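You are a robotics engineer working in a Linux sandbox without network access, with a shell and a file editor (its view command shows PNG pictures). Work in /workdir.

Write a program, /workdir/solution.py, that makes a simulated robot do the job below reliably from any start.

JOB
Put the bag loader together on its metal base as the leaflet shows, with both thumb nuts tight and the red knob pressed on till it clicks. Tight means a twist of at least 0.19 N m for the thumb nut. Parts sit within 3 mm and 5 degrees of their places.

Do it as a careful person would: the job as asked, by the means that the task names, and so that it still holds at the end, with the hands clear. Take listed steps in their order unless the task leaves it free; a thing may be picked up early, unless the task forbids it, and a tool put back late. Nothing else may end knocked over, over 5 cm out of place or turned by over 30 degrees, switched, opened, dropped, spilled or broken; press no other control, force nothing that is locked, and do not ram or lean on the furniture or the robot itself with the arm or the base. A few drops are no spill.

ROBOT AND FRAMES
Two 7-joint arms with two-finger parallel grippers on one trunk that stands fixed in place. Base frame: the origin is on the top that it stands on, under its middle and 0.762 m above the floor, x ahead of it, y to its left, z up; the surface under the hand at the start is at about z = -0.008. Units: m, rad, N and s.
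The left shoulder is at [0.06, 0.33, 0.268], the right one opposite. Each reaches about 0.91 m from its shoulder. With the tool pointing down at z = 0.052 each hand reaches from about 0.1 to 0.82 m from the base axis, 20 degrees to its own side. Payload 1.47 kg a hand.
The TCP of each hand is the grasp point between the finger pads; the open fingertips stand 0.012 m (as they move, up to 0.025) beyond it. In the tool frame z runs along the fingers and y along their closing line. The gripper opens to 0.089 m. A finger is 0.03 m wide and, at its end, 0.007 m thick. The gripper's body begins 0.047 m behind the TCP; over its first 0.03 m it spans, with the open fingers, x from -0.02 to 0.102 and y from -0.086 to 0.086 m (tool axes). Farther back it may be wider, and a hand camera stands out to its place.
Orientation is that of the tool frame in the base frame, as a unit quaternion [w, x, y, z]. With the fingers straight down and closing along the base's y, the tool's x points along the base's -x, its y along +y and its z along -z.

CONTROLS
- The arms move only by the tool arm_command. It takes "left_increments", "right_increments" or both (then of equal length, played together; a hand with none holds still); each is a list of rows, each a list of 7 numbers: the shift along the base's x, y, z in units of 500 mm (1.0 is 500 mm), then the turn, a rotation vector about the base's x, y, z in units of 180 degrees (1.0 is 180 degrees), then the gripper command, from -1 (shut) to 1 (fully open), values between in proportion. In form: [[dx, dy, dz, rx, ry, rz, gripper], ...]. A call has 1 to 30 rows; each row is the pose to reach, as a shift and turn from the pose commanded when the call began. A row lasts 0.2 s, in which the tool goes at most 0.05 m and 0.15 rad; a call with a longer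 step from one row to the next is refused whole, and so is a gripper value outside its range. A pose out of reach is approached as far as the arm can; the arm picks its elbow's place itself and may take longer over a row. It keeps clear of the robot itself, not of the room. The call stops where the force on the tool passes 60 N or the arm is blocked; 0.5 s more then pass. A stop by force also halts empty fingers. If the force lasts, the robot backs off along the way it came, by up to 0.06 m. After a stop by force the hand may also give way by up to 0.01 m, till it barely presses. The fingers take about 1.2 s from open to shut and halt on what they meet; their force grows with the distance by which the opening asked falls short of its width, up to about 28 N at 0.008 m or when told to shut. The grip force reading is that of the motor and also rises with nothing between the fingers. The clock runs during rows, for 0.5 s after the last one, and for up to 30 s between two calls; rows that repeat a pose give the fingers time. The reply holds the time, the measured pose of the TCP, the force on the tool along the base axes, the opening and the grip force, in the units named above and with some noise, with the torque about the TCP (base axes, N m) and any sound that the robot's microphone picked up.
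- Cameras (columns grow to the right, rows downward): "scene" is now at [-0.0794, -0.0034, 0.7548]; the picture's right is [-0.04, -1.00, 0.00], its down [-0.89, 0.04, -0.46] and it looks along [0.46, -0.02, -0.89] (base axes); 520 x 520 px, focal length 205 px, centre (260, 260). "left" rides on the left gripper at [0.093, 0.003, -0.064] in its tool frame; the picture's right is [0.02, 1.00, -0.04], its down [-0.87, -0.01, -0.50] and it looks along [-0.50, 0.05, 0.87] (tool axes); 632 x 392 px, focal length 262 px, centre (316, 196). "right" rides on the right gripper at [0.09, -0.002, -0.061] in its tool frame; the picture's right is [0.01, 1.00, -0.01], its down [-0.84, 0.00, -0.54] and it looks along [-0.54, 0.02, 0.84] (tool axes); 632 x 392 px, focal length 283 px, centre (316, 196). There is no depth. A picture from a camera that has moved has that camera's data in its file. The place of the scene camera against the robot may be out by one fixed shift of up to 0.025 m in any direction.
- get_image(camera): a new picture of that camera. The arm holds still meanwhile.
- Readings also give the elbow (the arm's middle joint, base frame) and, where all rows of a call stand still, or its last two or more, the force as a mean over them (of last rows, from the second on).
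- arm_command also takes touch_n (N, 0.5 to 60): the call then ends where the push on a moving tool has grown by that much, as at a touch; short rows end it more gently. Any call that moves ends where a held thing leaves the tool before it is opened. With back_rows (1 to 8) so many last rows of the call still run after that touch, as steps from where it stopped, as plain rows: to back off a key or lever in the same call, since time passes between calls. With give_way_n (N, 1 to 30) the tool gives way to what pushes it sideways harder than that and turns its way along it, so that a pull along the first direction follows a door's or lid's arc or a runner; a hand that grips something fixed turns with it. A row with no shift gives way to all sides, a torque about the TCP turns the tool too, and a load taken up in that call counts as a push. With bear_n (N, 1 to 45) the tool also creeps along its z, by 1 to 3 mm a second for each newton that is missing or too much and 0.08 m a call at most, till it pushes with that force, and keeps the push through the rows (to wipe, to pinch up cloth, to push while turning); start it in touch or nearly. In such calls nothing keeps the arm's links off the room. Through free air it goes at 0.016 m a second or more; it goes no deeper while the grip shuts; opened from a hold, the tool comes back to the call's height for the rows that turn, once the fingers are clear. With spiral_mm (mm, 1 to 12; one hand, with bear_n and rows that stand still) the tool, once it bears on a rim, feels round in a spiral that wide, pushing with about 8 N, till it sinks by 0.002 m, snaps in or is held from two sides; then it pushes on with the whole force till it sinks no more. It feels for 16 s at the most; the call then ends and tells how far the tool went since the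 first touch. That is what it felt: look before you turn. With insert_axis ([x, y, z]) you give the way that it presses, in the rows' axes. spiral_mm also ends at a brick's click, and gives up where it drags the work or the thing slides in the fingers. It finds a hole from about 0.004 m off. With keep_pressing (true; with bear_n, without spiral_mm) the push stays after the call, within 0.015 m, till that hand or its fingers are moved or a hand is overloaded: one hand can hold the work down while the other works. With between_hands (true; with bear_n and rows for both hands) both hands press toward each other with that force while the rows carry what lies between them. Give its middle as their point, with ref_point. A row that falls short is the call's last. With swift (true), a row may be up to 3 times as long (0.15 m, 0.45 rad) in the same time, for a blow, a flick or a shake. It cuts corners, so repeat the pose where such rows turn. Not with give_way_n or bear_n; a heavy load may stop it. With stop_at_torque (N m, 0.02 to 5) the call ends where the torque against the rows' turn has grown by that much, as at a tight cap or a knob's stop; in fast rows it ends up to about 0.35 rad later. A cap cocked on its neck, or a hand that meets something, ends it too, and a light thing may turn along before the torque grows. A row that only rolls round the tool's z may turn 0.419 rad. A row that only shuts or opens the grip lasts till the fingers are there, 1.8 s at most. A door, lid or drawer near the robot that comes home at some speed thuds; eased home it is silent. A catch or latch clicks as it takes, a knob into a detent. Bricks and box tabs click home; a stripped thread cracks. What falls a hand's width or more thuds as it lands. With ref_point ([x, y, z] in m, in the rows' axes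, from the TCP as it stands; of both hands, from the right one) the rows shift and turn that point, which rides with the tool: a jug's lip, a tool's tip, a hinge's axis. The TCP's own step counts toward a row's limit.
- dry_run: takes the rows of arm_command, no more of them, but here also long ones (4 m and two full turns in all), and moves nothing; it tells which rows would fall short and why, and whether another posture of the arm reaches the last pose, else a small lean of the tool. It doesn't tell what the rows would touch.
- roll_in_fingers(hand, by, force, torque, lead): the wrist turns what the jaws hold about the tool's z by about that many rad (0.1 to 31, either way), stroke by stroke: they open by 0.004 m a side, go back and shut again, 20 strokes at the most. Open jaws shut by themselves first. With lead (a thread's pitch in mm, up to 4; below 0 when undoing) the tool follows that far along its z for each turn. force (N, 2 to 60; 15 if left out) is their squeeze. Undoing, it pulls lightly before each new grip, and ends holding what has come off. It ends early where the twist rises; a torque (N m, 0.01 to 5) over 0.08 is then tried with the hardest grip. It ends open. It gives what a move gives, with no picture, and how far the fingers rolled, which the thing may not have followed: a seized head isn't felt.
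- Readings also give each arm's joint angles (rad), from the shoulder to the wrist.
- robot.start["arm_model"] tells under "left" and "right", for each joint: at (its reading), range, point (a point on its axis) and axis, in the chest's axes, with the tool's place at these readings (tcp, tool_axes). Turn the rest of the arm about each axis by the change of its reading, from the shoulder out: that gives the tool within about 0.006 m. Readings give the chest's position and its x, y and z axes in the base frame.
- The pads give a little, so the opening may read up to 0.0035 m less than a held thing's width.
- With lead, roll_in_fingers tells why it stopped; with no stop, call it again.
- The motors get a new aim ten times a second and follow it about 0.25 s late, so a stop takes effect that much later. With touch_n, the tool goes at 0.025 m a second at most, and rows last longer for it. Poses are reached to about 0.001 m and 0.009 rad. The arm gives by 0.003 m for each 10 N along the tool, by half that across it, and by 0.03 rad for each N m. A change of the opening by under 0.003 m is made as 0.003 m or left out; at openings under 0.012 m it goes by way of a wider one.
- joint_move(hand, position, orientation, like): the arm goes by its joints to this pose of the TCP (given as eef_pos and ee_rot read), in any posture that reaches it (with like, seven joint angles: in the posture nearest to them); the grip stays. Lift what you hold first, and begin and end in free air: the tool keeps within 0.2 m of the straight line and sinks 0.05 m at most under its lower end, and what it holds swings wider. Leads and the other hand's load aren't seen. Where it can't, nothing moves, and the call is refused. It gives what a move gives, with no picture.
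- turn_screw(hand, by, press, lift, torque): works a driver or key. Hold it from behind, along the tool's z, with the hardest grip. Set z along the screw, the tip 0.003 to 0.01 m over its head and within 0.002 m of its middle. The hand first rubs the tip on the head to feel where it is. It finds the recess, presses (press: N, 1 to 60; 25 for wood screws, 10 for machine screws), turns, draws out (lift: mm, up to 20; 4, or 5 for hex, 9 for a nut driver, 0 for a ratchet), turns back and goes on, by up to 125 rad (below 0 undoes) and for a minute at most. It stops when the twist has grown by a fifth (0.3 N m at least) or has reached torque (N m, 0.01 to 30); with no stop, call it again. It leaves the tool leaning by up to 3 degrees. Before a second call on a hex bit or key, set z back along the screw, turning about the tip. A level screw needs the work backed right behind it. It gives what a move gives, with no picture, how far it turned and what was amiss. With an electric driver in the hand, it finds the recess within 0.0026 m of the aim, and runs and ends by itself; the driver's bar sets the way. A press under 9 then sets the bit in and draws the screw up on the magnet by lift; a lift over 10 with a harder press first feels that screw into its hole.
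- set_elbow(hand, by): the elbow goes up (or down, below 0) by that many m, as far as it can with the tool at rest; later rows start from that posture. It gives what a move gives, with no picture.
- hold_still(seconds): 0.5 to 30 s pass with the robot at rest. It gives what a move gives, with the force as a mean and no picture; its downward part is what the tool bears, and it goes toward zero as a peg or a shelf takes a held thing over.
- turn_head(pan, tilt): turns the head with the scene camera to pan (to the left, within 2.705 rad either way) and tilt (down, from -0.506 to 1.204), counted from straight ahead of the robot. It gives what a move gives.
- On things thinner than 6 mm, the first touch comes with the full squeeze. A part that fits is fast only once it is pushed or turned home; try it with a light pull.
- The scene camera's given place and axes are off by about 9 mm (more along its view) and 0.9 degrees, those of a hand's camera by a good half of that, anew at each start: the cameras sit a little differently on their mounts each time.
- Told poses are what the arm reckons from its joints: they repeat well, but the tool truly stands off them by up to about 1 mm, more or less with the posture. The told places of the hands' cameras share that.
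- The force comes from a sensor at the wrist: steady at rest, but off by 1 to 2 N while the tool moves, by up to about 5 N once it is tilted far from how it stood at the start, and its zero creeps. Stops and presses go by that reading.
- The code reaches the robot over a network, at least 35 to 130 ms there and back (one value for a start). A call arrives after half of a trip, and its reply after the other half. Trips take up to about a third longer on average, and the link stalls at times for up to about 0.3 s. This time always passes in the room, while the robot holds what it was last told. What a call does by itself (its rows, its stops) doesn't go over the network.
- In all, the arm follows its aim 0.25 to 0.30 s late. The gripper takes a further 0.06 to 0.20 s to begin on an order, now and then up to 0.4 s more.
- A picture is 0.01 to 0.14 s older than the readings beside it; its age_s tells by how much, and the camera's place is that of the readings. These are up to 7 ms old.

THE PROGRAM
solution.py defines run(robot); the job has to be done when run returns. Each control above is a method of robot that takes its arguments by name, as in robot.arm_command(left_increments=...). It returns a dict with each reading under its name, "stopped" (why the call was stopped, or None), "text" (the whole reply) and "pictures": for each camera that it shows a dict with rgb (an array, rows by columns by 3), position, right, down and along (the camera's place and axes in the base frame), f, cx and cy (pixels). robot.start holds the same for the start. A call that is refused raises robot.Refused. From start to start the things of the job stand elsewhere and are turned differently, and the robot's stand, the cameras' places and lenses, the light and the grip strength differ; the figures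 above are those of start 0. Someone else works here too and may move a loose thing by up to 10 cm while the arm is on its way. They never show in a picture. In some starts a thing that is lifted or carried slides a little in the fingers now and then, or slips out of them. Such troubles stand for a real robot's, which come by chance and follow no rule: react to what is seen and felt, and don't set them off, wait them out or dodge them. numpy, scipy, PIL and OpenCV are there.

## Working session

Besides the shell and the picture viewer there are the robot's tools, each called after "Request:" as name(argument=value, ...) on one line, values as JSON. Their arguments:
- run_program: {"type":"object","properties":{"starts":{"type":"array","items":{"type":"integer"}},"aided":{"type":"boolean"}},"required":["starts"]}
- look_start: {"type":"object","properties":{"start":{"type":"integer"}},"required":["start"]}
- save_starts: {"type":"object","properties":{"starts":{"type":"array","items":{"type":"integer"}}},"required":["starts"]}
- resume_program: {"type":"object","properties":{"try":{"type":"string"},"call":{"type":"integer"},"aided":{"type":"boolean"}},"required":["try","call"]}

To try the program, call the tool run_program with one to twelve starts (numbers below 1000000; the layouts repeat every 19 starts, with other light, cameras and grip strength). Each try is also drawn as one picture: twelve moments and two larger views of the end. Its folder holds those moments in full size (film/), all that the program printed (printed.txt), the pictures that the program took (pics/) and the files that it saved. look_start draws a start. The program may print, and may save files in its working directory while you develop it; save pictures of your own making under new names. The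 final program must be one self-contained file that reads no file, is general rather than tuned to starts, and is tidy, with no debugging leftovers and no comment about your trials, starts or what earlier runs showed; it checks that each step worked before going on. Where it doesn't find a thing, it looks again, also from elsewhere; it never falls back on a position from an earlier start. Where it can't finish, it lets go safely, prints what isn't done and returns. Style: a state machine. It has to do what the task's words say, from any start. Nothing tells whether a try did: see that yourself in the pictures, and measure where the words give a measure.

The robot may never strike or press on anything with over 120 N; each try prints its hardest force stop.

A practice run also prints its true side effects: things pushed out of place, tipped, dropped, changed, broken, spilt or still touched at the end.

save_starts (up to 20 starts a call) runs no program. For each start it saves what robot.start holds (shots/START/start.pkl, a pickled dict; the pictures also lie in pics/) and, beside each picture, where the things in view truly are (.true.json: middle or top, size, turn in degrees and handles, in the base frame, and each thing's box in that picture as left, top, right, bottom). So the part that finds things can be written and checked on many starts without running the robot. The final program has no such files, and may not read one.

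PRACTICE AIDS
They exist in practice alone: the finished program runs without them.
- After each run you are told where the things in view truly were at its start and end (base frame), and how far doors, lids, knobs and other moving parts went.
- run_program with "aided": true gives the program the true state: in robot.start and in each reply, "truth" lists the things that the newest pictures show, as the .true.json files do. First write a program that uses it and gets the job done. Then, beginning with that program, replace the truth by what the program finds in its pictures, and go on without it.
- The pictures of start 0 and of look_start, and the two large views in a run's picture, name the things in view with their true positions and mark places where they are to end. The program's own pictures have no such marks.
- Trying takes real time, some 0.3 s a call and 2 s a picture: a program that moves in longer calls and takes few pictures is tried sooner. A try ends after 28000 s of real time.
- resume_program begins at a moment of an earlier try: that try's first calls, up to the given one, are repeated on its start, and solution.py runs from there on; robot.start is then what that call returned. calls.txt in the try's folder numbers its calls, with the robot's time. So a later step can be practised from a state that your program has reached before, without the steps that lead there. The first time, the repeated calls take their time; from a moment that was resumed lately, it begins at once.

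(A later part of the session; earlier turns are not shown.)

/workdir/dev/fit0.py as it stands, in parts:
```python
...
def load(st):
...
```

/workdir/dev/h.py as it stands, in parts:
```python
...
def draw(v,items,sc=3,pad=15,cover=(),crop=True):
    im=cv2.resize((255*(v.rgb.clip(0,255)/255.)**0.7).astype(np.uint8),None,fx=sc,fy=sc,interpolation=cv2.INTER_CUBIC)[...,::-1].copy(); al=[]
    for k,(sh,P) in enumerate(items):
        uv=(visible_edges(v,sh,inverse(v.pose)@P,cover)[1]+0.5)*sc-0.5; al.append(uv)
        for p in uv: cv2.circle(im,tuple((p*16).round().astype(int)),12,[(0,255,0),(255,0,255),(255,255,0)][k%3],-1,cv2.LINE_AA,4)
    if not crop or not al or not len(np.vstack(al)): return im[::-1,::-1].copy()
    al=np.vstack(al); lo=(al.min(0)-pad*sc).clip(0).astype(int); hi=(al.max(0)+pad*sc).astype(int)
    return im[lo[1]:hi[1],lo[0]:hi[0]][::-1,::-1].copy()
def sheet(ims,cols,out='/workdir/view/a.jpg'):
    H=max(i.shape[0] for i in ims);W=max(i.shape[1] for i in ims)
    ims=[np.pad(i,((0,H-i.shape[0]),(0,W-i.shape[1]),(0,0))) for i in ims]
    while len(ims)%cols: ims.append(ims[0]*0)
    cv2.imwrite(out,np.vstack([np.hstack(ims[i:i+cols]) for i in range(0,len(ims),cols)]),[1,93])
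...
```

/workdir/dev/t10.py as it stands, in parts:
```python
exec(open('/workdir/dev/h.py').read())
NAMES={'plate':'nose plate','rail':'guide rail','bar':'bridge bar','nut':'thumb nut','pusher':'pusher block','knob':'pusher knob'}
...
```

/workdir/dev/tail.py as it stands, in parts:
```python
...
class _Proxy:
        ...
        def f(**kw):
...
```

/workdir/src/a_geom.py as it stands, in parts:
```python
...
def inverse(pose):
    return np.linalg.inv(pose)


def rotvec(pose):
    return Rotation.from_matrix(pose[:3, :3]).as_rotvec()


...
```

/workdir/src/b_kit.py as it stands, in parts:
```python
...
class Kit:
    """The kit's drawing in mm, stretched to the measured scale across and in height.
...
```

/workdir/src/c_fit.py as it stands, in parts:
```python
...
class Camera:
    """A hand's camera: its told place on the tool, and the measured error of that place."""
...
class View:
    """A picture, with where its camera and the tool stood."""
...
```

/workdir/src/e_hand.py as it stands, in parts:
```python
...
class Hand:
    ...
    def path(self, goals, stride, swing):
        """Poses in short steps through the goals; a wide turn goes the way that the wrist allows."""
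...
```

```bash
cd /workdir && cat src/e_hand.py src/f_job.py dev/tail.py dev/build.py dev/h.py
```

```text
# ---------------------------------------------------------------- moving a hand

POINT_DOWN = turn(y=np.pi)


class Trouble(Exception):
    """A step went wrong in a way that a new attempt may mend."""


def tool_pose(position, heading, lean=(0, 0, 0)):
    """The tool pointing down, with its camera looking toward heading, then leaned by a rotation vector."""
    return frame(pos=position) @ turn(*lean) @ turn(z=heading) @ POINT_DOWN


def heading_and_lean(pose):
    axis = np.cross(-UP, pose[:3, 2])
    lean = unit(axis) * np.arctan2(norm(axis), -pose[2, 2])
    return yaw_of(turn(*-lean) @ pose @ POINT_DOWN), lean


def raised(pose, height):
    """The pose moved straight up to at least this height."""
    return shift(z=max(0.0, height - pose[2, 3])) @ pose


class Hand:
    """One arm with its gripper and camera. Both hands share the latest readings."""

    def __init__(self, robot, name, readings):
        self.robot, self.name, self.readings = robot, name, readings
        self.side = 1 if name == "left" else -1
        self.shoulder = np.array(robot.start["arm_model"][name]["point"][0])[:2]
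        self.camera = Camera()
        self.command = 1.0

    @property
    def pose(self):
        w, x, y, z = self.readings[self.name + "_ee_rot"]
        return frame(Rotation.from_quat([x, y, z, w]).as_matrix(), self.readings[self.name + "_eef_pos"])

    @property
    def opening(self):
        return self.readings[self.name + "_gripper_width"]

    @property
    def force(self):
        return np.array(self.readings[self.name + "_wrist_force"])

    def call(self, control, **arguments):
        reply = getattr(self.robot, control)(**arguments)
        self.readings.update(reply)
        return reply

    def look(self):
        view = View(self.robot.get_image(camera=self.name)["pictures"][self.name], self.camera, self.opening)
        self.camera.note_mount(inverse(self.pose) @ view.told)
        return view

    def bearing(self, pose):
        """The direction from the shoulder to the pose."""
        return np.arctan2(*(pose[:2, 3] - self.shoulder)[::-1])

    def wrist_turn(self, pose):
        """About where the wrist's last joint stands in this pose; its ends are near half a turn."""
        return wrap(heading_and_lean(pose)[0] - self.bearing(pose) - np.pi)

    def path(self, goals, stride, swing):
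        """Poses in short steps through the goals; a wide turn goes the way that the wrist allows."""
        here, poses = self.pose, []
        wrist = self.side * self.readings[self.name + "_joint angles"][6]
        for goal in goals:
            (heading, lean), (new_heading, new_lean) = heading_and_lean(here), heading_and_lean(goal)
            change, way = wrap(new_heading - heading), goal[:3, 3] - here[:3, 3]
            wrist += change - wrap(self.bearing(goal) - self.bearing(here))
            if abs(change) > 0.5 or norm(way[:2]) > 0.06:
                change, wrist = change + wrap(wrist) - wrist, wrap(wrist)
            count = int(max(norm(way) / stride, (abs(change) + norm(new_lean - lean)) / swing)) + 1
            poses += [tool_pose(here[:3, 3] + t * way, heading + t * change, lean + t * (new_lean - lean))
                      for t in np.arange(1, count + 1) / count]
            here = goal
        return poses

    def rows(self, poses):
        here = self.pose
        rows = [np.r_[(pose[:3, 3] - here[:3, 3]) / 0.5, rotvec(pose @ inverse(here)) / np.pi, self.command].tolist()
                for pose in poses]
        return {self.name + "_increments": rows}

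    def reaches(self, *goals):
        try:
            return "fall short" not in self.robot.dry_run(**self.rows(self.path(goals, 1.0, 1.0)))["text"]
        except self.robot.Refused:
            return False

    def move(self, *goals, stride=0.04, **options):
        """Goes through the goals, or as far as a stop allows. Gives the last reply."""
        poses = self.path(goals, stride, 0.135)
        for first in range(0, len(poses), 22):
            batch = poses[first:first + 22]
            reply = self.call("arm_command", **self.rows(batch + batch[-1:]), **options)
            if reply["stopped"] or not self.is_at(batch[-1]):
                break
        return reply

    def is_at(self, pose):
        error = inverse(pose) @ self.pose
        return norm(error[:3, 3]) < 4 * MM and norm(rotvec(error)) < 2 * DEG

    def go(self, *goals, **options):
        """Like move, for a way that should be free."""
        reply = self.move(*goals, **options)
        if not self.is_at(goals[-1]):
            raise Trouble(f"the {self.name} hand did not get through ({reply['stopped'] or 'out of reach'})")

    def grip(self, opening):
        self.command = float(np.clip(2 * opening / FULL_OPENING - 1, -1, 1))
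        return self.call("arm_command", **{self.name + "_increments": [[0, 0, 0, 0, 0, 0, self.command]] * 2})

    def park(self):
        position = np.r_[self.shoulder + (0.22, self.side * 0.14), 0.26]
        goal = tool_pose(position, self.side * 150 * DEG)
        if not self.is_at(goal):
            self.go(raised(self.pose, 0.16), goal)


# ---------------------------------------------------------------- the job

Sighting = collections.namedtuple("Sighting", "kind pose support")
Grasp = collections.namedtuple("Grasp", "hand hold opening")

GOOD_FIT = 0.5
FINE = (3, 2, 2, 1.5, 1.5)
COARSE = (8, 6, 4, *FINE)


def stances(kind):
    """The ways in which a part may lie, the usual one first."""
    ways = [np.eye(4)]
    if kind == "nut":
        ways += [turn(z=15 * DEG)]
    if kind == "rail":
        ways += [turn(x=90 * DEG)]
    return ways


class Job:
    """The state machine. Each state is a method that gives the next one."""

    def __init__(self, robot):
        self.robot = robot
        readings = dict(robot.start)
        self.hands = [Hand(robot, name, readings) for name in ("left", "right")]
        self.hand = None
        self.kit = Kit()
        self.bases = {}
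        self.loose = []
        self.done = []
        self.part = self.grasp = self.held = self.first_view = None
        self.attempts = 0

    def run(self):
        state = self.find_base
        while state:
            state = state()

    @property
    def step(self):
        return STEPS[len(self.done)]

    @property
    def shape(self):
        return self.kit.shapes[self.step.kind]

    @property
    def base(self):
        return self.bases[self.hand]

    @property
    def travel_height(self):
        return (self.base @ self.kit.at(0, 0, 52))[2, 3] + 0.055

    def assembly(self):
        parts = [(self.kit.shapes[step.kind], self.base @ self.kit.seat(step)) for step in self.done]
        return [(self.kit.shapes["base"], self.base), *parts]

    def leaflet(self):
        corners = [(x, y, z) for x in (-330, 290) for y, z in ((192, -39), (360, 230), (420, 230), (420, -39))]
        return Shape([corners * self.kit.mm], spacing=0.05), self.base

    def use(self, hand):
        for other in self.hands:
            if other is not hand:
                other.park()
        self.hand = hand

    def travel(self, goal):
        return [raised(self.hand.pose, self.travel_height), raised(goal, self.travel_height), goal]

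    def sightings(self, view, kind, centre, radius, count):
        shape, cover = self.kit.shapes[kind], [*self.assembly(), self.leaflet()]
        floors = [(self.base @ self.kit.at(0, 0, rest - 30))[2, 3] for rest in KINDS[kind].rests]
        level = floors[0] - shape.extent(np.eye(4))[0] + shape.pieces[0][:, 2].max() / 2
        eye, found = view.pose[:3, 3], []
        for score, match in spot(view, shape, np.r_[centre[:2], level], radius, cover, count=count):
            if score < 0.2:
                break
            fits = []
            for stance, floor in itertools.product(stances(kind), floors):
                guess = match @ stance
                height = floor - shape.extent(stance)[0]
                guess[:3, 3] = eye + (match[:3, 3] - eye) * (eye[2] - level + floors[0] - floor) / (eye[2] - level)
                guess[2, 3] = height
                fits.append(Sighting(kind, *fit_pose([view], shape, guess, [5 * MM] * 3 + [0.1] * 3, COARSE, cover)))
            found.append(max(fits, key=lambda fit: fit.support))
        return sorted((fit for fit in found if fit.support > GOOD_FIT), key=lambda fit: -fit.support)

    def find_base(self):
        for hand in self.hands:
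            hand.park()
        scene = View(self.robot.get_image(camera="scene")["pictures"]["scene"])
        near = spot(scene, self.kit.shapes["base"], np.array([0.35, 0, 0.03]), 0.45, cell=4 * MM)[0][1][:3, 3]
        for hand in self.hands:
            self.use(hand)
            views = []
            for heading, height in ((180, 0.2), (260, 0.09), (180, 0.09), (100, 0.09), (10, 0.09)):
                goal = tool_pose(near + height * UP, hand.side * heading * DEG) @ shift(x=-0.01)
                hand.go(goal)
                views.append(hand.look())
            self.bases[hand], self.kit, quality = calibrate(views, self.kit, near)
            near = self.base[:3, 3]
            hand.go(tool_pose((self.base @ self.kit.at(-20 - hand.side * 130, 90, 0))[:3, 3] + 0.22 * UP,
                              yaw_of(self.base) - 90 * DEG))
            view = hand.look()
            for kind in KINDS:
                for seen in self.sightings(view, kind, (self.base @ self.kit.at(-20 - hand.side * 130, 20, 0))[:3, 3], 0.3, 3):
                    if all(norm(seen.pose[:2, 3] - old.pose[:2, 3]) > 0.02 for old in self.loose):
                        self.loose.append(seen)
        return self.find_part

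    def grasps(self, pose):
        kind, kit = KINDS[self.step.kind], self.kit
        width = kind.width * kit.mm[1]
        others = [(kit.shapes[seen.kind], seen.pose) for seen in self.loose if seen is not self.part]
        others += [*self.assembly(), self.leaflet()]
        options = []
        for rank, along in enumerate(kind.grips):
            for spin in np.arange(max(2, kind.symmetry)) * 2 * np.pi / max(2, kind.symmetry):
                tips = kit.at(along, 0, -kind.bite) @ turn(z=spin) @ POINT_DOWN
                hold = tips @ shift(z=-pad_end(width))
                for slack in (12 * MM, 7 * MM):
                    shape = gripper_shape(round((width + slack) / MM))
                    gap = min(clearance(shape, pose @ tips, others),
                              clearance(shape, pose @ tips, [(kit.board, self.base)]) + 3 * MM)
                    for hand in self.hands:
                        wrist = max(abs(hand.wrist_turn(pose @ hold)),
                                    abs(hand.wrist_turn(self.seated(hand, inverse(hold)))))
                        reach = norm(pose[:2, 3] - hand.shoulder)
                        cost = (max(0, 8 - gap / MM) + 20 * (gap < 0.5 * MM) + 0.5 * rank + (12 - slack / MM) / 3
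                                + (wrist / 2.5) ** 8 + abs(reach - 0.35) * 5 + 0.3 * (hand is not self.hand))
                        options.append((cost, Grasp(hand, hold, width + slack)))
        return [grasp for _, grasp in sorted(options, key=lambda option: option[0])]

    def seated(self, hand, held):
        count = KINDS[self.step.kind].symmetry
        seat = self.bases[hand] @ self.kit.seat(self.step)
        poses = [seat @ turn(z=2 * np.pi * k / count) @ inverse(held) for k in range(count)]
        return min(poses, key=lambda pose: abs(hand.wrist_turn(pose)))

    def find_part(self):
        self.part = max((seen for seen in self.loose if seen.kind == self.step.kind), key=lambda seen: seen.support)
        for grasp in self.grasps(self.part.pose):
            self.use(grasp.hand)
            goal = self.part.pose @ grasp.hold
            if self.hand.reaches(*self.travel(goal)):
                self.grasp = grasp
                return self.approach
        raise Trouble("no grasp")

    def approach(self):
        hand = self.hand
        hand.command = 1.0
        hand.go(*self.travel(shift(z=0.065) @ self.part.pose @ self.grasp.hold))
        view = hand.look()
        seen = self.sightings(view, self.step.kind, self.part.pose[:3, 3], 0.12, 2)
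        seen = min(seen, key=lambda s: norm(s.pose[:3, 3] - self.part.pose[:3, 3]))
        self.loose = [s for s in self.loose if s is not self.part]
        self.part = seen
        self.grasp = next(g for g in self.grasps(seen.pose) if g.hand is hand and hand.reaches(seen.pose @ g.hold))
        hand.grip(self.grasp.opening)
        goal = seen.pose @ self.grasp.hold
        hand.go(shift(z=0.065) @ goal, shift(z=0.025) @ goal)
        pose, quality = fit_pose([view, hand.look()], self.shape, seen.pose, [2 * MM] * 3 + [0.05] * 3, COARSE, self.assembly())
        goal = pose @ self.grasp.hold
        hand.move(shift(z=0.022) @ goal, goal, stride=4 * MM, touch_n=8)
        hand.move(goal, touch_n=8)
        hand.grip(0)
        self.held = inverse(hand.pose) @ pose
        return self.carry

    def carry(self):
        hand, kind = self.hand, KINDS[self.step.kind]
        goal = self.seated(hand, self.held)
        seat = inverse(self.base) @ goal @ self.held
        hand.go(*self.travel(goal)[:2], stride=0.03)
        view = hand.look()
        pose, quality = fit_pose([view], self.shape, view.tool @ self.held, [1 * MM] * 3 + [0.03] * 3, COARSE)
        self.held = inverse(view.tool) @ pose
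        hover = shift(z=kind.entry * self.kit.mm[2] + 4 * MM)
        hand.go(hover @ self.base @ seat @ inverse(self.held), stride=0.02)
        view = hand.look()
        pose, quality = fit_pose([view], self.shape, view.tool @ self.held, [0.5 * MM] * 3 + [0.02] * 3, FINE, self.assembly())
        self.held = inverse(view.tool) @ pose
        base, quality = fit_pose([view], self.kit.shapes["base"], self.base, [0.7 * MM, 0.7 * MM, 0.3 * MM, 0.001, 0.001, 0.005], FINE,
                                 [*self.assembly()[1:], (self.shape, pose)])
        goal = base @ seat @ inverse(self.held)
        for _ in range(2):
            hand.move(hover @ goal)
        hand.move(shift(z=-1 * MM) @ goal, stride=2 * MM, touch_n=6)
        self.goal = goal
        return {"nut": self.screw, "knob": self.press}.get(self.step.kind, self.release)

    def screw(self):
        hand = self.hand
        hand.look()
        for _ in range(6):
            reply = hand.call("roll_in_fingers", hand=hand.name, by=12.0, lead=1.0, torque=0.3)
            hand.look()
            if reply["stopped"]:
                break
        return self.release

    def press(self):
        self.hand.move(shift(z=-8 * MM) @ self.goal, stride=1 * MM, touch_n=40)
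        return self.release

    def release(self):
        hand = self.hand
        hand.grip(hand.opening + 9 * MM)
        hand.go(raised(hand.pose, self.travel_height - 0.02), stride=0.02)
        hand.grip(FULL_OPENING)
        fit_pose([hand.look()], self.shape, self.base @ self.kit.seat(self.step), [2 * MM] * 3 + [0.05] * 3, COARSE, self.assembly())
        self.done.append(self.step)
        return self.find_part if len(self.done) < len(STEPS) else None


def run(robot):
    Job(robot).run()


# ======== development wrapper (not part of the final program)
import pickle as _pk, time as _tm, traceback as _tb, glob as _gl, re as _re, os as _os
np.set_printoptions(precision=2, suppress=True, linewidth=200)
_LOG = open('log.txt', 'w'); _N = [0]; _REC = []; _FITS = []
def _log(*a): print(*a, file=_LOG, flush=True)
_STD = _re.compile(r'^(time|left_|right_|chest|head pan|(left|right) joints allow|taken)')
def _loadrec(d):
    rec = _pk.load(open(d + '/rec.pkl', 'rb')); files = sorted(f for f in _gl.glob(d + '/pics/*.png') if '/000_' not in f)
    files.sort(key=lambda f: int(_os.path.basename(f).split('_')[0]))
    for name, kw, r in rec:
        if name == 'get_image' and isinstance(r, dict):
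            r['pictures'][kw['camera']]['rgb'] = cv2.imread(files.pop(0))[..., ::-1]
    return rec
def _strip(r):
    r = dict(r); r['pictures'] = {c: {k: v for k, v in p.items() if k != 'rgb'} for c, p in (r.get('pictures') or {}).items()}; return r
class _Proxy:
    def __init__(s, robot, replay=None, upto=0):
        s._r = robot; s.Refused = robot.Refused; s._q = []
        if replay:
            rec = _loadrec(replay); s.start = rec[0][2]; s._q = rec[1:upto + 1]
        else: s.start = robot.start
        _REC.append(('start', {}, _strip(s.start)))
    def __getattr__(s, name):
        def f(**kw):
            _N[0] += 1
            try:
                if s._q:
                    n, _, r = s._q.pop(0); assert n == name, ('replay differs', _N[0], n, name)
                    if not isinstance(r, dict): raise s.Refused(r)
                else: r = getattr(s._r, name)(**kw)
            except s.Refused as e:
                _REC.append((name, kw, str(e))); _log(_N[0], name, 'REFUSED', e); raise
            _REC.append((name, kw, _strip(r)))
            h = kw.get('hand') or ('left' if 'left_increments' in kw else 'right')
            extra = ' | '.join(l for l in r['text'].split('\n') if not _STD.match(l))
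            opt = {k: (round(v, 2) if isinstance(v, float) else v) for k, v in kw.items() if not k.endswith('increments') and k not in ('hand', 'position', 'orientation', 'like')}
            if name == 'get_image': _log(_N[0], 'img', kw['camera'])
            elif name == 'dry_run': _log(_N[0], 'dry', h[0], 'ok' if 'every row' in extra else extra[:200])
            else:
                rows = kw.get(h + '_increments'); d = ''
                if rows: d = 'n%d d%s' % (len(rows), (np.array(rows[-1][:3]) * 500).round(1))
                _log(_N[0], 't%.0f' % r['time'], '' if name == 'arm_command' else name, h[0], d, opt or '', 'p', (np.array(r[h + '_eef_pos']) * 1000).round(1), 'F', r[h + '_wrist_force'], 'w%.1f' % (r[h + '_gripper_width'] * 1000), 'g%.0f' % r[h + '_grasp_force'], 'q7 %.1f' % r[h + '_joint angles'][6], extra)
            return r
        return f
def _six(D): return np.r_[D[:3, 3] * 1000, rotvec(D) / DEG]
def _pp(P): return '%s yaw %.1f tilt %.1f' % ((P[:3, 3] * 1000).round(1), yaw_of(P) / DEG, tilt_of(P) / DEG)
_QUIET = [0]; _JOB = []
_v0 = View.__init__
def _v1(s, *a, **k): _v0(s, *a, **k); s.n = _N[0]
View.__init__ = _v1
def _kind(shape):
    return next((k for k, v in _JOB[0].kit.shapes.items() if v is shape), '?') if _JOB else '?'
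def _keep(v, kind, P, q): _FITS.append(dict(n=v.n, kind=kind, pose=P, q=q, cam=v.pose, tool=v.tool if v.camera else None, opening=v.opening, s=(_JOB[0].kit.across, _JOB[0].kit.height)))
_fp = fit_pose
def fit_pose(views, shape, pose, *a, **k):
    P, q = _fp(views, shape, pose, *a, **k)
    if not _QUIET[0]:
        _log('   fit', _kind(shape), 'q%.2f' % q, _pp(P), 'd', np.r_[(P[:3, 3] - pose[:3, 3]) * 1000, rotvec(P @ inverse(pose)) / DEG]); _keep(views[-1], _kind(shape), P, q)
    return P, q
_cal = calibrate
def calibrate(views, *a):
    P, kit, q = _cal(views, *a); _log('   CAL', views[0].camera.error * 1000, _pp(P), '%.4f %.4f q%.2f' % (kit.across, kit.height, q)); return P, kit, q
_OWNER = next(c for c in list(globals().values()) if isinstance(c, type) and 'sightings' in vars(c))
_sg = _OWNER.sightings
def _sg1(s, view, kind, *a, **k):
    _QUIET[0] += 1
    try: out = _sg(s, view, kind, *a, **k)
    finally: _QUIET[0] -= 1
    _log('   see', kind, '; '.join('q%.2f %s' % (x.support, _pp(x.pose)) for x in out))
    for x in out: _keep(view, kind, x.pose, x.support)
    return out
_OWNER.sightings = _sg1
def _wrap(name):
    f = getattr(Job, name)
    def g(s, *a):
        _log('==', name, len(s.done), 'cpu %.0f' % _tm.process_time()); return f(s, *a)
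    g.__name__ = name; setattr(Job, name, g)
for _n in _STATES: _wrap(_n)
def run(robot):
    job = Job(_Proxy(robot, *_REPLAY)); _JOB.append(job)
    try:
        job.run()
    except Exception:
        _log(_tb.format_exc()); print('CRASH', _tb.format_exc()[-300:])
    finally:
        _pk.dump(_REC, open('rec.pkl', 'wb')); _pk.dump(_FITS, open('fits.pkl', 'wb'))
import sys,glob,re
core=''.join(open(f).read() for f in sorted(glob.glob('/workdir/src/*.py')))
def dev(replay=(),extra=''):
    job=core[core.index('class Job'):]
    names=[n for n in re.findall(r'\n\n    def (\w+)\(self\):',job) if n!='run' and re.search(r'self\.'+n+r'\b(?!\()',job)]
    return core+'\n_STATES=%r\n_REPLAY=%r\n'%(names,tuple(replay))+extra+open('/workdir/dev/tail.py').read()
if __name__=='__main__':
    a=sys.argv[1:]; extra=''.join(open(x).read() for x in a if x.endswith('.py')); a=[x for x in a if not x.endswith('.py')]
    out=core if a==['final'] else dev(('/workdir/'+a[0],int(a[1])) if a else (),extra)
    compile(out,'solution.py','exec'); open('/workdir/solution.py','w').write(out)
import glob,pickle,json,sys,time
for _f in sorted(glob.glob('/workdir/src/*.py')): exec(compile(open(_f).read(),_f,'exec'))
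np.set_printoptions(precision=2,suppress=True,linewidth=170)
def draw(v,items,sc=3,pad=15,cover=(),crop=True):
    im=cv2.resize((255*(v.rgb.clip(0,255)/255.)**0.7).astype(np.uint8),None,fx=sc,fy=sc,interpolation=cv2.INTER_CUBIC)[...,::-1].copy(); al=[]
    for k,(sh,P) in enumerate(items):
        uv=(visible_edges(v,sh,inverse(v.pose)@P,cover)[1]+0.5)*sc-0.5; al.append(uv)
        for p in uv: cv2.circle(im,tuple((p*16).round().astype(int)),12,[(0,255,0),(255,0,255),(255,255,0)][k%3],-1,cv2.LINE_AA,4)
    if not crop or not al or not len(np.vstack(al)): return im[::-1,::-1].copy()
    al=np.vstack(al); lo=(al.min(0)-pad*sc).clip(0).astype(int); hi=(al.max(0)+pad*sc).astype(int)
    return im[lo[1]:hi[1],lo[0]:hi[0]][::-1,::-1].copy()
def sheet(ims,cols,out='/workdir/view/a.jpg'):
    H=max(i.shape[0] for i in ims);W=max(i.shape[1] for i in ims)
    ims=[np.pad(i,((0,H-i.shape[0]),(0,W-i.shape[1]),(0,0))) for i in ims]
    while len(ims)%cols: ims.append(ims[0]*0)
    cv2.imwrite(out,np.vstack([np.hstack(ims[i:i+cols]) for i in range(0,len(ims),cols)]),[1,93])
def load4(st):
    S=pickle.load(open(f'/workdir/runs/004_start{st}/shots.pkl','rb')); s0=pickle.load(open(f'/workdir/shots/{st}/start.pkl','rb'))
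    T=json.load(open(f'/workdir/shots/{st}/pics/000_scene.true.json'))['things']
    out=[]; C={}
    for h in('left','right'):
        q=s0[h+'_ee_rot']; tool=frame(Rotation.from_quat([*q[1:],q[0]]).as_matrix(),s0[h+'_eef_pos'])
        C[h]=Camera(); C[h].note_mount(inverse(tool)@View(s0['pictures'][h]).told)
    for s in S:
        h=s['cam']
        if h=='scene': continue
        v=View(s['pictures'][h],C[h]); v.h=h; v.tag=s['tag']; out.append(v)
    return out,T
```

```bash
cd /workdir && cat runs/006_start9/log.txt | cut -c1-260; ls runs/006_start9 runs/006_start9/film
```

```text
== find_base 0 cpu 0
1 t5  l n22 d[-105.4  403.5  -34.4]  p [279.6 470.5 259.8] F [-0.1, 0.0, -0.1] w88.7 g0 q7 -0.9 
2 t10  r n22 d[-123.7 -243.   -22.5]  p [ 280.2 -469.9  260.1] F [0.1, 0.0, 0.0] w88.7 g0 q7 -0.7 
3 img scene
4 t14  l n14 d[  38.3 -504.3  -29.8]  p [318.6 -34.7 230.7] F [0.0, -0.1, -0.1] w88.7 g0 q7 0.7 
5 img left
6 t17  l n12 d[   7.7   -9.1 -110.7]  p [326.7 -43.5 119.4] F [0.3, 0.1, 0.0] w88.7 g0 q7 1.9 
7 img left
8 t20  l n12 d[-8.7  9.5  0.6]  p [317.7 -34.3 119.9] F [0.0, -0.1, -0.1] w88.7 g0 q7 0.7 
9 img left
10 t24  l n12 d[ 8.6 10.1  0.1]  p [326.  -23.6 120.1] F [-0.2, 0.0, 0.0] w88.7 g0 q7 -0.6 
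11 img left
12 t27  l n13 d[11.8 -8.7 -0.1]  p [338.2 -32.5 120.1] F [0.2, -0.2, 0.0] w88.7 g0 q7 -2.2 
13 img left
   CAL [ 1.62 -1.89  0.51  1.51 -0.35 -6.14] [323.5 -27.2  34.7] yaw -90.1 tilt 0.0 1.0035 1.0899 q0.77
14 t34  l n23 d[ 72.5 148.9 128.7]  p [410.8 117.  248.5] F [0.0, -0.2, -0.1] w88.7 g0 q7 0.6 
15 t35  l n2 d[3.1 6.2 6.2]  p [413.5 122.4 255.7] F [0.1, -0.1, 0.0] w88.7 g0 q7 0.7 
16 img left
   see plate 
   see rail q0.87 [210.2 142.5   4.9] yaw 94.3 tilt 5.3; q0.85 [345.2 273.2  10.1] yaw 33.2 tilt 2.6; q0.66 [205.4 125.1  -2.4] yaw 98.1 tilt 89.6
   see bar q0.79 [ 293.9 -146.8   16.2] yaw -0.9 tilt 3.6; q0.65 [ 301.2 -149.8   12.9] yaw 0.6 tilt 4.6; q0.60 [ 277.1 -147.3   15.6] yaw -0.9 tilt 3.8
   see nut 
   see pusher q0.62 [ 420.8 -153.7   -5.4] yaw 57.5 tilt 2.9
   see knob 
17 t42  l n12 d[-133.5  347.6    4.3]  p [279.8 470.5 259.3] F [0.1, 0.0, -0.2] w88.7 g0 q7 -0.2 
18 t46  r n13 d[ 33.1 442.5 -25.4]  p [312.5 -26.5 234.3] F [0.2, 0.0, 0.1] w88.7 g0 q7 0.7 
19 img right
20 t49  r n12 d[   9.2    9.1 -109.6]  p [322.  -18.4 125.4] F [0.0, 0.1, -0.1] w88.7 g0 q7 2.2 
21 img right
22 t52  r n12 d[-8.5 -8.8 -0.7]  p [313.4 -26.6 124.2] F [0.1, -0.2, -0.2] w88.7 g0 q7 0.8 
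23 img right
24 t55  r n12 d[  8.3 -10.5   0.5]  p [321.9 -37.5 124.9] F [0.2, 0.1, 0.0] w88.7 g0 q7 -0.6 
25 img right
26 t58  r n13 d[11.4  8.5 -0.2]  p [333.6 -28.9 124.4] F [0.0, 0.0, -0.2] w88.7 g0 q7 -2.2 
27 img right
   CAL [-3.46 -5.06 -0.34  8.81  0.88 -3.62] [323.7 -28.1  34.2] yaw -90.3 tilt 0.0 1.0029 1.0995 q0.78
28 t66  r n23 d[  76.4 -105.1  124.1]  p [ 409.5 -134.5  248.8] F [0.0, 0.1, -0.2] w88.7 g0 q7 0.2 
29 t67  r n2 d[ 4.  -4.3  5.4]  p [ 414.1 -138.4  253.7] F [0.1, -0.1, -0.2] w88.7 g0 q7 0.4 
30 img right
   see plate q0.81 [458.6  -2.7  17.7] yaw 98.4 tilt 0.6
   see rail q0.90 [210.9 149.5   3.3] yaw 95.9 tilt 3.1; q0.60 [210.3 125.4  -0.8] yaw 95.6 tilt 88.0; q0.51 [215.9 102.3   2.3] yaw 98.2 tilt 3.0
   see bar q0.81 [ 296.3 -147.9   18.5] yaw -0.2 tilt 3.6; q0.63 [ 279.1 -147.9   17.3] yaw -0.3 tilt 5.1; q0.63 [ 305.9 -148.1   14.5] yaw -0.1 tilt 7.9
   see nut q0.70 [ 331.7 -236.6    1. ] yaw 1.4 tilt 4.2; q0.67 [ 463.6 -216.3   12.2] yaw -0.2 tilt 8.8
   see pusher q0.73 [ 423.9 -138.     6.4] yaw 57.2 tilt 4.4
   see knob q0.55 [ 488.3 -274.4   14.1] yaw 0.0 tilt 0.9
== find_part 0 cpu 12
31 dry r ok
== approach 0 cpu 12
32 t74  r n15 d[  42.2  151.7 -152. ]  p [455.6  13.5 102.1] F [0.1, -0.2, -0.2] w88.7 g0 q7 2.4 
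33 img right
   see plate q0.57 [458.4  -3.4  22.1] yaw 99.1 tilt 3.5
34 dry r ok
35 t77  r n2 d[0 0 0]  p [455.5  13.5 102.2] F [0.1, -0.1, -0.1] w68.0 g0 q7 2.4 
36 t78  r n3 d[ -0.3   4.  -37.3]  p [455.7  17.4  64.5] F [-0.1, -0.1, -0.2] w68.0 g0 q7 2.5 
37 img right
   fit plate q0.49 [458.6  -3.6  20.9] yaw 99.2 tilt 2.7 d [ 0.24 -0.14 -1.19  0.89  0.25  0.09]
38 t80  r n8 d[ -0.2  -0.3 -25.4] {'touch_n': 8} p [455.4  16.9  39. ] F [0.1, 0.0, 0.0] w68.0 g0 q7 2.5 
39 t81  r n2 d[0.1 0.2 0.1] {'touch_n': 8} p [455.4  17.2  39.2] F [0.1, 0.0, 0.1] w68.0 g0 q7 2.5 
40 t84  r n2 d[0 0 0]  p [458.8  18.3  45.2] F [0.0, 0.1, -0.2] w0.0 g20 q7 2.4 stopped in row 1 (right hand): the held thing left the tool; the commanded pose is now the measured one
== carry 0 cpu 13
41 t89  r n23 d[-108.4  -32.7  101.2]  p [350.1 -14.2 146.7] F [0.3, 0.0, -0.2] w0.0 g20 q7 -0.1 
42 t91  r n6 d[-29.8  -9.3  -0.3]  p [321.1 -23.1 146.4] F [0.2, -0.1, -0.3] w0.0 g20 q7 -0.9 
43 img right
   fit plate q0.39 [324.9  -3.4 120.9] yaw -90.5 tilt 0.8 d [ 0.33 -0.39 -0.28 -0.46 -0.04 -0.02]
44 t92  r n5 d[ -1.1  -0.2 -77.4]  p [319.7 -23.9  69.1] F [0.1, 0.0, -0.3] w0.0 g20 q7 -0.6 
45 img right
   fit plate q0.17 [323.6  -3.8  43.9] yaw -90.2 tilt 0.3 d [-0.01 -0.02 -0.14 -0.18  0.11 -0.12]
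   fit base q0.70 [323.5 -28.2  35. ] yaw -90.3 tilt 0.1 d [-0.15 -0.12  0.85  0.01  0.06 -0.  ]
46 t94  r n2 d[0.2 0.4 0.9]  p [319.8 -22.9  70.3] F [0.3, -0.2, -0.3] w0.0 g20 q7 -0.6 
47 t95  r n2 d[ 0.1 -0.6 -0.3]  p [320.  -24.2  69.4] F [0.2, -0.2, -0.3] w0.0 g20 q7 -0.6 
48 t96  r n5 d[-0.1  0.7 -7.7] {'touch_n': 6} p [319.7 -22.9  64.2] F [0.2, -0.2, 0.3] w0.0 g21 q7 -0.6 stopped in row 5 (right hand): the force on the tool changed by as much as was asked; the commanded pose now lies on the row's line, as far along as the too
== release 0 cpu 13
49 t98  r n2 d[0 0 0]  p [319.9 -22.7  64.8] F [-0.8, 0.2, 2.0] w9.5 g0 q7 -0.6 
50 t100  r n5 d[ 0.   0.  61.6]  p [319.4 -22.8 125.9] F [0.0, -0.1, -0.4] w10.0 g0 q7 -0.8 
51 t102  r n2 d[0 0 0]  p [319.4 -22.7 125.7] F [0.0, -0.1, -0.4] w88.7 g0 q7 -0.8 
52 img right
   fit plate q0.20 [323.9  -3.   36.3] yaw -90.9 tilt 2.8 d [ 0.06  0.02 -0.05  2.83  0.25 -0.66]
== find_part 1 cpu 13
53 dry r ok
== approach 1 cpu 13
54 t105  r n10 d[-108.6  179.1  -32.3]  p [211.  155.8  92.8] F [0.2, -0.2, -0.6] w88.7 g0 q7 -0.1 
55 img right
   see rail q0.75 [219.1 132.5   3.4] yaw 96.8 tilt 86.8; q0.60 [216.5 153.8   2.2] yaw 96.9 tilt 87.7
56 dry r right hand would fall short: row 2 (row 2: the arm is stretched; short by 0.012 m and 0.157 rad; no clear posture reaches the last pose from here; it does with the tool turned by [0.017, 0.0, -0.524] 
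57 dry r right hand would fall short: row 2 (row 2: the arm is stretched; short by 0.004 m and 0.07 rad; no clear posture reaches the last pose from here; it does with the tool turned by [0.035, -0.192, -0.175
58 dry r right hand would fall short: row 2 (row 2: the arm is stretched; short by 0.012 m and 0.157 rad; no clear posture reaches the last pose from here; it does with the tool turned by [0.017, 0.0, -0.524] 
59 dry r right hand would fall short: row 5 (row 5: joint 2, 7 at its end (1 is at the shoulder); short by 0.002 m and 0.384 rad; no clear posture reaches the last pose from here; it does with the tool turned 
60 dry r right hand would fall short: row 2 (row 2: the arm is stretched; short by 0.008 m and 0.122 rad; no clear posture reaches the last pose from here; it does with the tool turned by [0.017, 0.0, -0.524] 
61 dry r right hand would fall short: row 5 (row 5: joint 2, 7 at its end (1 is at the shoulder); short by 0.003 m and 0.367 rad; no clear posture reaches the last pose from here; it does with the tool turned 
62 dry r right hand would fall short: row 2 (row 2: the arm is stretched; short by 0.004 m and 0.07 rad; no clear posture reaches the last pose from here; it does with the tool turned by [0.035, -0.192, -0.175
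63 dry r right hand would fall short: row 5 (row 5: joint 2, 7 at its end (1 is at the shoulder); short by 0.002 m and 0.384 rad; no clear posture reaches the last pose from here; it does with the tool turned 
64 dry r right hand would fall short: row 5 (row 5: joint 2, 7 at its end (1 is at the shoulder); short by 0.002 m and 0.384 rad; no clear posture reaches the last pose from here; it does with the tool turned 
65 dry r right hand would fall short: row 2 (row 2: the arm is stretched; short by 0.008 m and 0.122 rad; no clear posture reaches the last pose from here; it does with the tool turned by [0.017, 0.0, -0.524] 
66 dry r right hand would fall short: row 5 (row 5: joint 2, 7 at its end (1 is at the shoulder); short by 0.003 m and 0.367 rad; no clear posture reaches the last pose from here; it does with the tool turned 
67 dry r ok
68 t108  r n2 d[0 0 0]  p [211.1 155.7  92.9] F [0.2, -0.1, -0.5] w29.6 g0 q7 -0.1 
69 t112  r n15 d[ 29.8 -14.1 -64.5]  p [251.5 146.6  79.4] F [-0.1, -0.7, -2.5] w22.8 g1 q7 -0.5 stops so far: 1, the hardest at 77 N | stopped in row 15 (right hand): the force on the tool passed its limit at 77 N (the readings are from after the stop); the c
Traceback (most recent call last):
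  File "solution.py", line 994, in run
    job.run()
    ~~~~~~~^^
  File "solution.py", line 724, in run
    state = state()
  File "solution.py", line 988, in g
    _log('==', name, len(s.done), 'cpu %.0f' % _tm.process_time()); return f(s, *a)
                                                                           ~^^^^^^^
  File "solution.py", line 851, in approach
    hand.go(shift(z=0.065) @ goal, shift(z=0.025) @ goal)
    ~~~~~~~^^^^^^^^^^^^^^^^^^^^^^^^^^^^^^^^^^^^^^^^^^^^^^
  File "solution.py", line 673, in go
    raise Trouble(f"the {self.name} hand did not get through ({reply['stopped'] or 'out of reach'})")
<run_path>.Trouble: the right hand did not get through (stopped in row 15 (right hand): the force on the tool passed its limit at 77 N (the readings are from after the stop); the commanded pose is now the measured one)

runs/006_start9:
calls.txt
film
film.png
fits.pkl
log.txt
pics
printed.txt
rec.pkl
solution.py

runs/006_start9/film:
00_0s.png
01_10s.png
02_10s.png
03_24s.png
04_42s.png
05_49s.png
06_66s.png
07_71s.png
08_84s.png
09_95s.png
10_102s.png
11_112s.png
```

View /workdir/runs/006_start9/film.png

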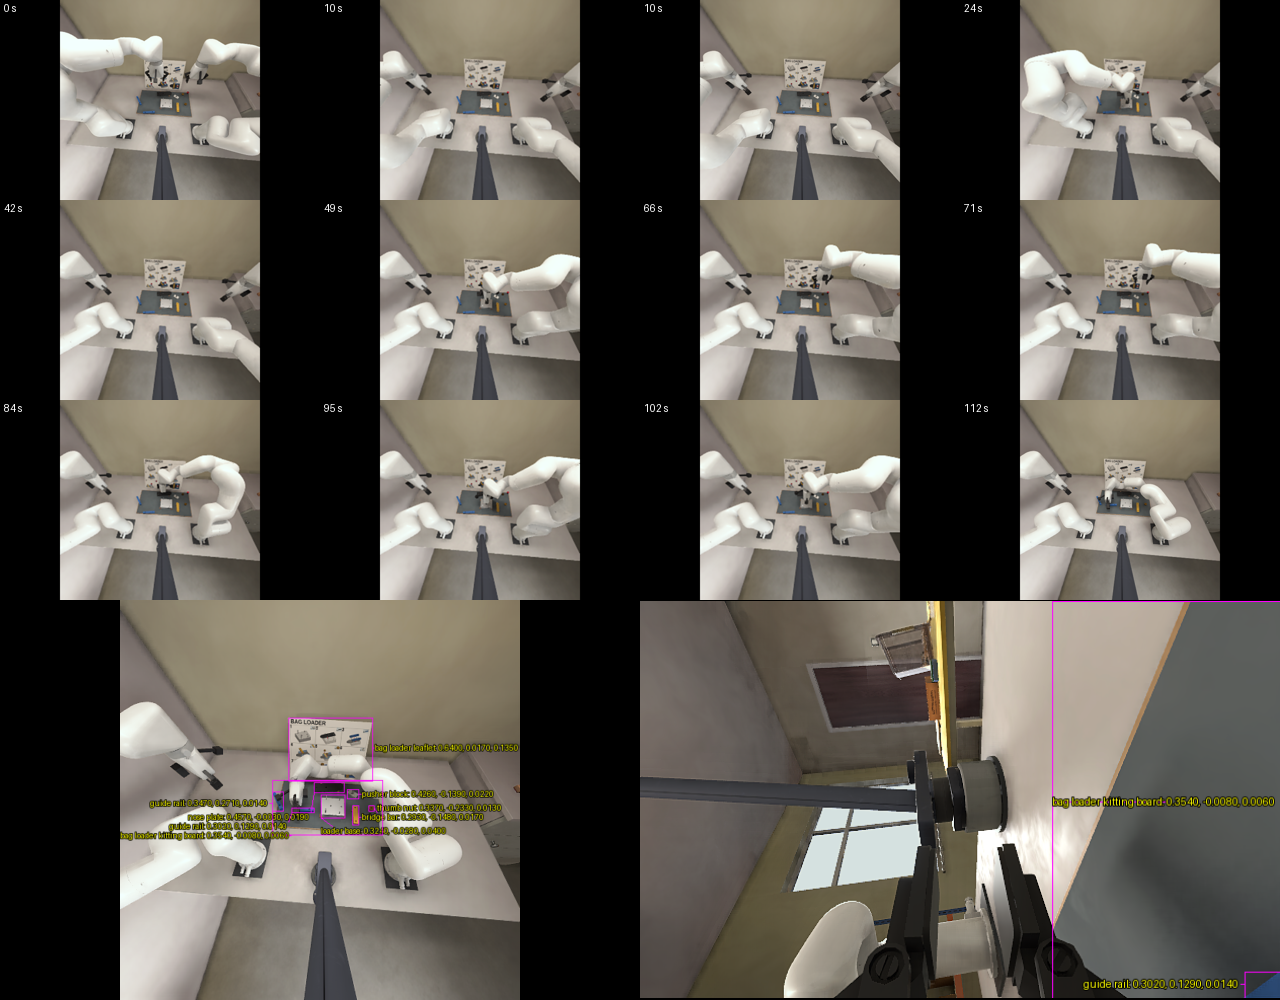

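```bash
cd /workdir && cat >> dev/h.py <<'EOF'
import os
def loadrec(d):
    d=d if d.startswith('/') else '/workdir/runs/'+d
    rec=pickle.load(open(d+'/rec.pkl','rb')); files=sorted((f for f in glob.glob(d+'/pics/*.png') if '/000_' not in f),key=lambda f:int(os.path.basename(f).split('_')[0]))
    for name,kw,r in rec:
        if name=='get_image' and isinstance(r,dict): r['file']=files.pop(0) if files else None
    return rec,pickle.load(open(d+'/fits.pkl','rb'))
def getview(rec,n,fit=None):
    name,kw,r=rec[n]; p=dict(r['pictures'][kw['camera']]); p['rgb']=cv2.imread(r['file'])[...,::-1]
    v=View(p)
    if fit is not None and fit['tool'] is not None:
        c=Camera(); c.mount=inverse(fit['tool'])@v.told; D=inverse(v.told)@fit['cam']; c.error=np.r_[D[:3,3],rotvec(D)]; v.camera=c; v.opening=fit['opening']
    return v
EOF
cat > dev/show.py <<'EOF'
# show.py run n [n...]  : draws the fits made on these pictures
exec(open('/workdir/dev/h.py').read())
a=[x for x in sys.argv[1:] if '=' not in x]; o=dict(x.split('=') for x in sys.argv[1:] if '=' in x)
rec,fits=loadrec(a[0]); ims=[]
for n in map(int,a[1:]):
    F=[f for f in fits if f['n']==n]
    v=getview(rec,n,F[0] if F else None)
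    kit=Kit(*F[0]['s']) if F else None
    im=draw(v,[(kit.shapes[f['kind']],f['pose']) for f in F if f['kind'] in kit.shapes and 'raw' not in o],sc=float(o.get('sc',2)),pad=int(o.get('pad',20)),crop='full' not in o)
    cv2.putText(im,str(n),(5,18),0,0.6,(0,255,255),2); ims.append(im)
sheet(ims,int(o.get('cols',2)))
EOF
python3 dev/show.py 006_start9 30 33 37 55 sc=1.5 full=1; cat runs/006_start9/printed.txt | tail -30; python3 -c "
import json
for t in json.load(open('shots/9/pics/000_scene.true.json'))['things']: print({k:v for k,v in t.items() if k!='box'})"
```

```text
CRASH he {self.name} hand did not get through ({reply['stopped'] or 'out of reach'})")
<run_path>.Trouble: the right hand did not get through (stopped in row 15 (right hand): the force on the tool passed its limit at 77 N (the readings are from after the stop); the commanded pose is now the measured one)

{'name': 'nose plate', 'centre': [0.458, -0.003, 0.019], 'size': [0.17, 0.056, 0.004], 'yaw': 98.0, 'tilt': 0, 'foot_top_z': [0.017, 0.021]}
{'name': 'guide rail', 'centre': [0.347, 0.271, 0.014], 'size': [0.116, 0.018, 0.019], 'yaw': 33.0, 'tilt': 0, 'foot_top_z': [0.004, 0.023]}
{'name': 'guide rail', 'centre': [0.218, 0.142, 0.014], 'size': [0.116, 0.018, 0.019], 'yaw': 97.0, 'tilt': 0, 'foot_top_z': [0.004, 0.023]}
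{'name': 'bridge bar', 'centre': [0.293, -0.148, 0.017], 'size': [0.024, 0.104, 0.009], 'yaw': -90.0, 'tilt': 0, 'foot_top_z': [0.013, 0.021]}
{'name': 'pusher block', 'centre': [0.426, -0.139, 0.022], 'size': [0.03, 0.056, 0.035], 'yaw': 147.0, 'tilt': 0, 'foot_top_z': [0.004, 0.039]}
{'name': 'thumb nut', 'centre': [0.463, -0.215, 0.013], 'size': [0.028, 0.028, 0.017], 'yaw': -44.0, 'tilt': 0, 'foot_top_z': [0.004, 0.021]}
{'name': 'thumb nut', 'centre': [0.337, -0.233, 0.013], 'size': [0.028, 0.028, 0.017], 'yaw': 49.0, 'tilt': 0, 'foot_top_z': [0.004, 0.021]}
{'name': 'pusher knob', 'centre': [0.488, -0.273, 0.018], 'size': [0.026, 0.026, 0.028], 'yaw': 141.0, 'tilt': 0, 'foot_top_z': [0.004, 0.032]}
{'name': 'loader base', 'centre': [0.324, -0.028, 0.04], 'size': [0.12, 0.1, 0.073], 'yaw': -90.0, 'tilt': 0, 'foot_top_z': [0.004, 0.077]}
{'name': 'bag loader kitting board', 'centre': [0.354, -0.008, 0.006], 'size': [0.561, 0.301, 0.023], 'yaw': -90.0, 'tilt': 0, 'foot_top_z': [-0.006, 0.017]}
{'name': 'bag loader leaflet', 'centre': [0.64, 0.017, 0.135], 'size': [0.433, 0.199, 0.282], 'yaw': -92.0, 'tilt': 0, 'foot_top_z': [-0.006, 0.276]}
```

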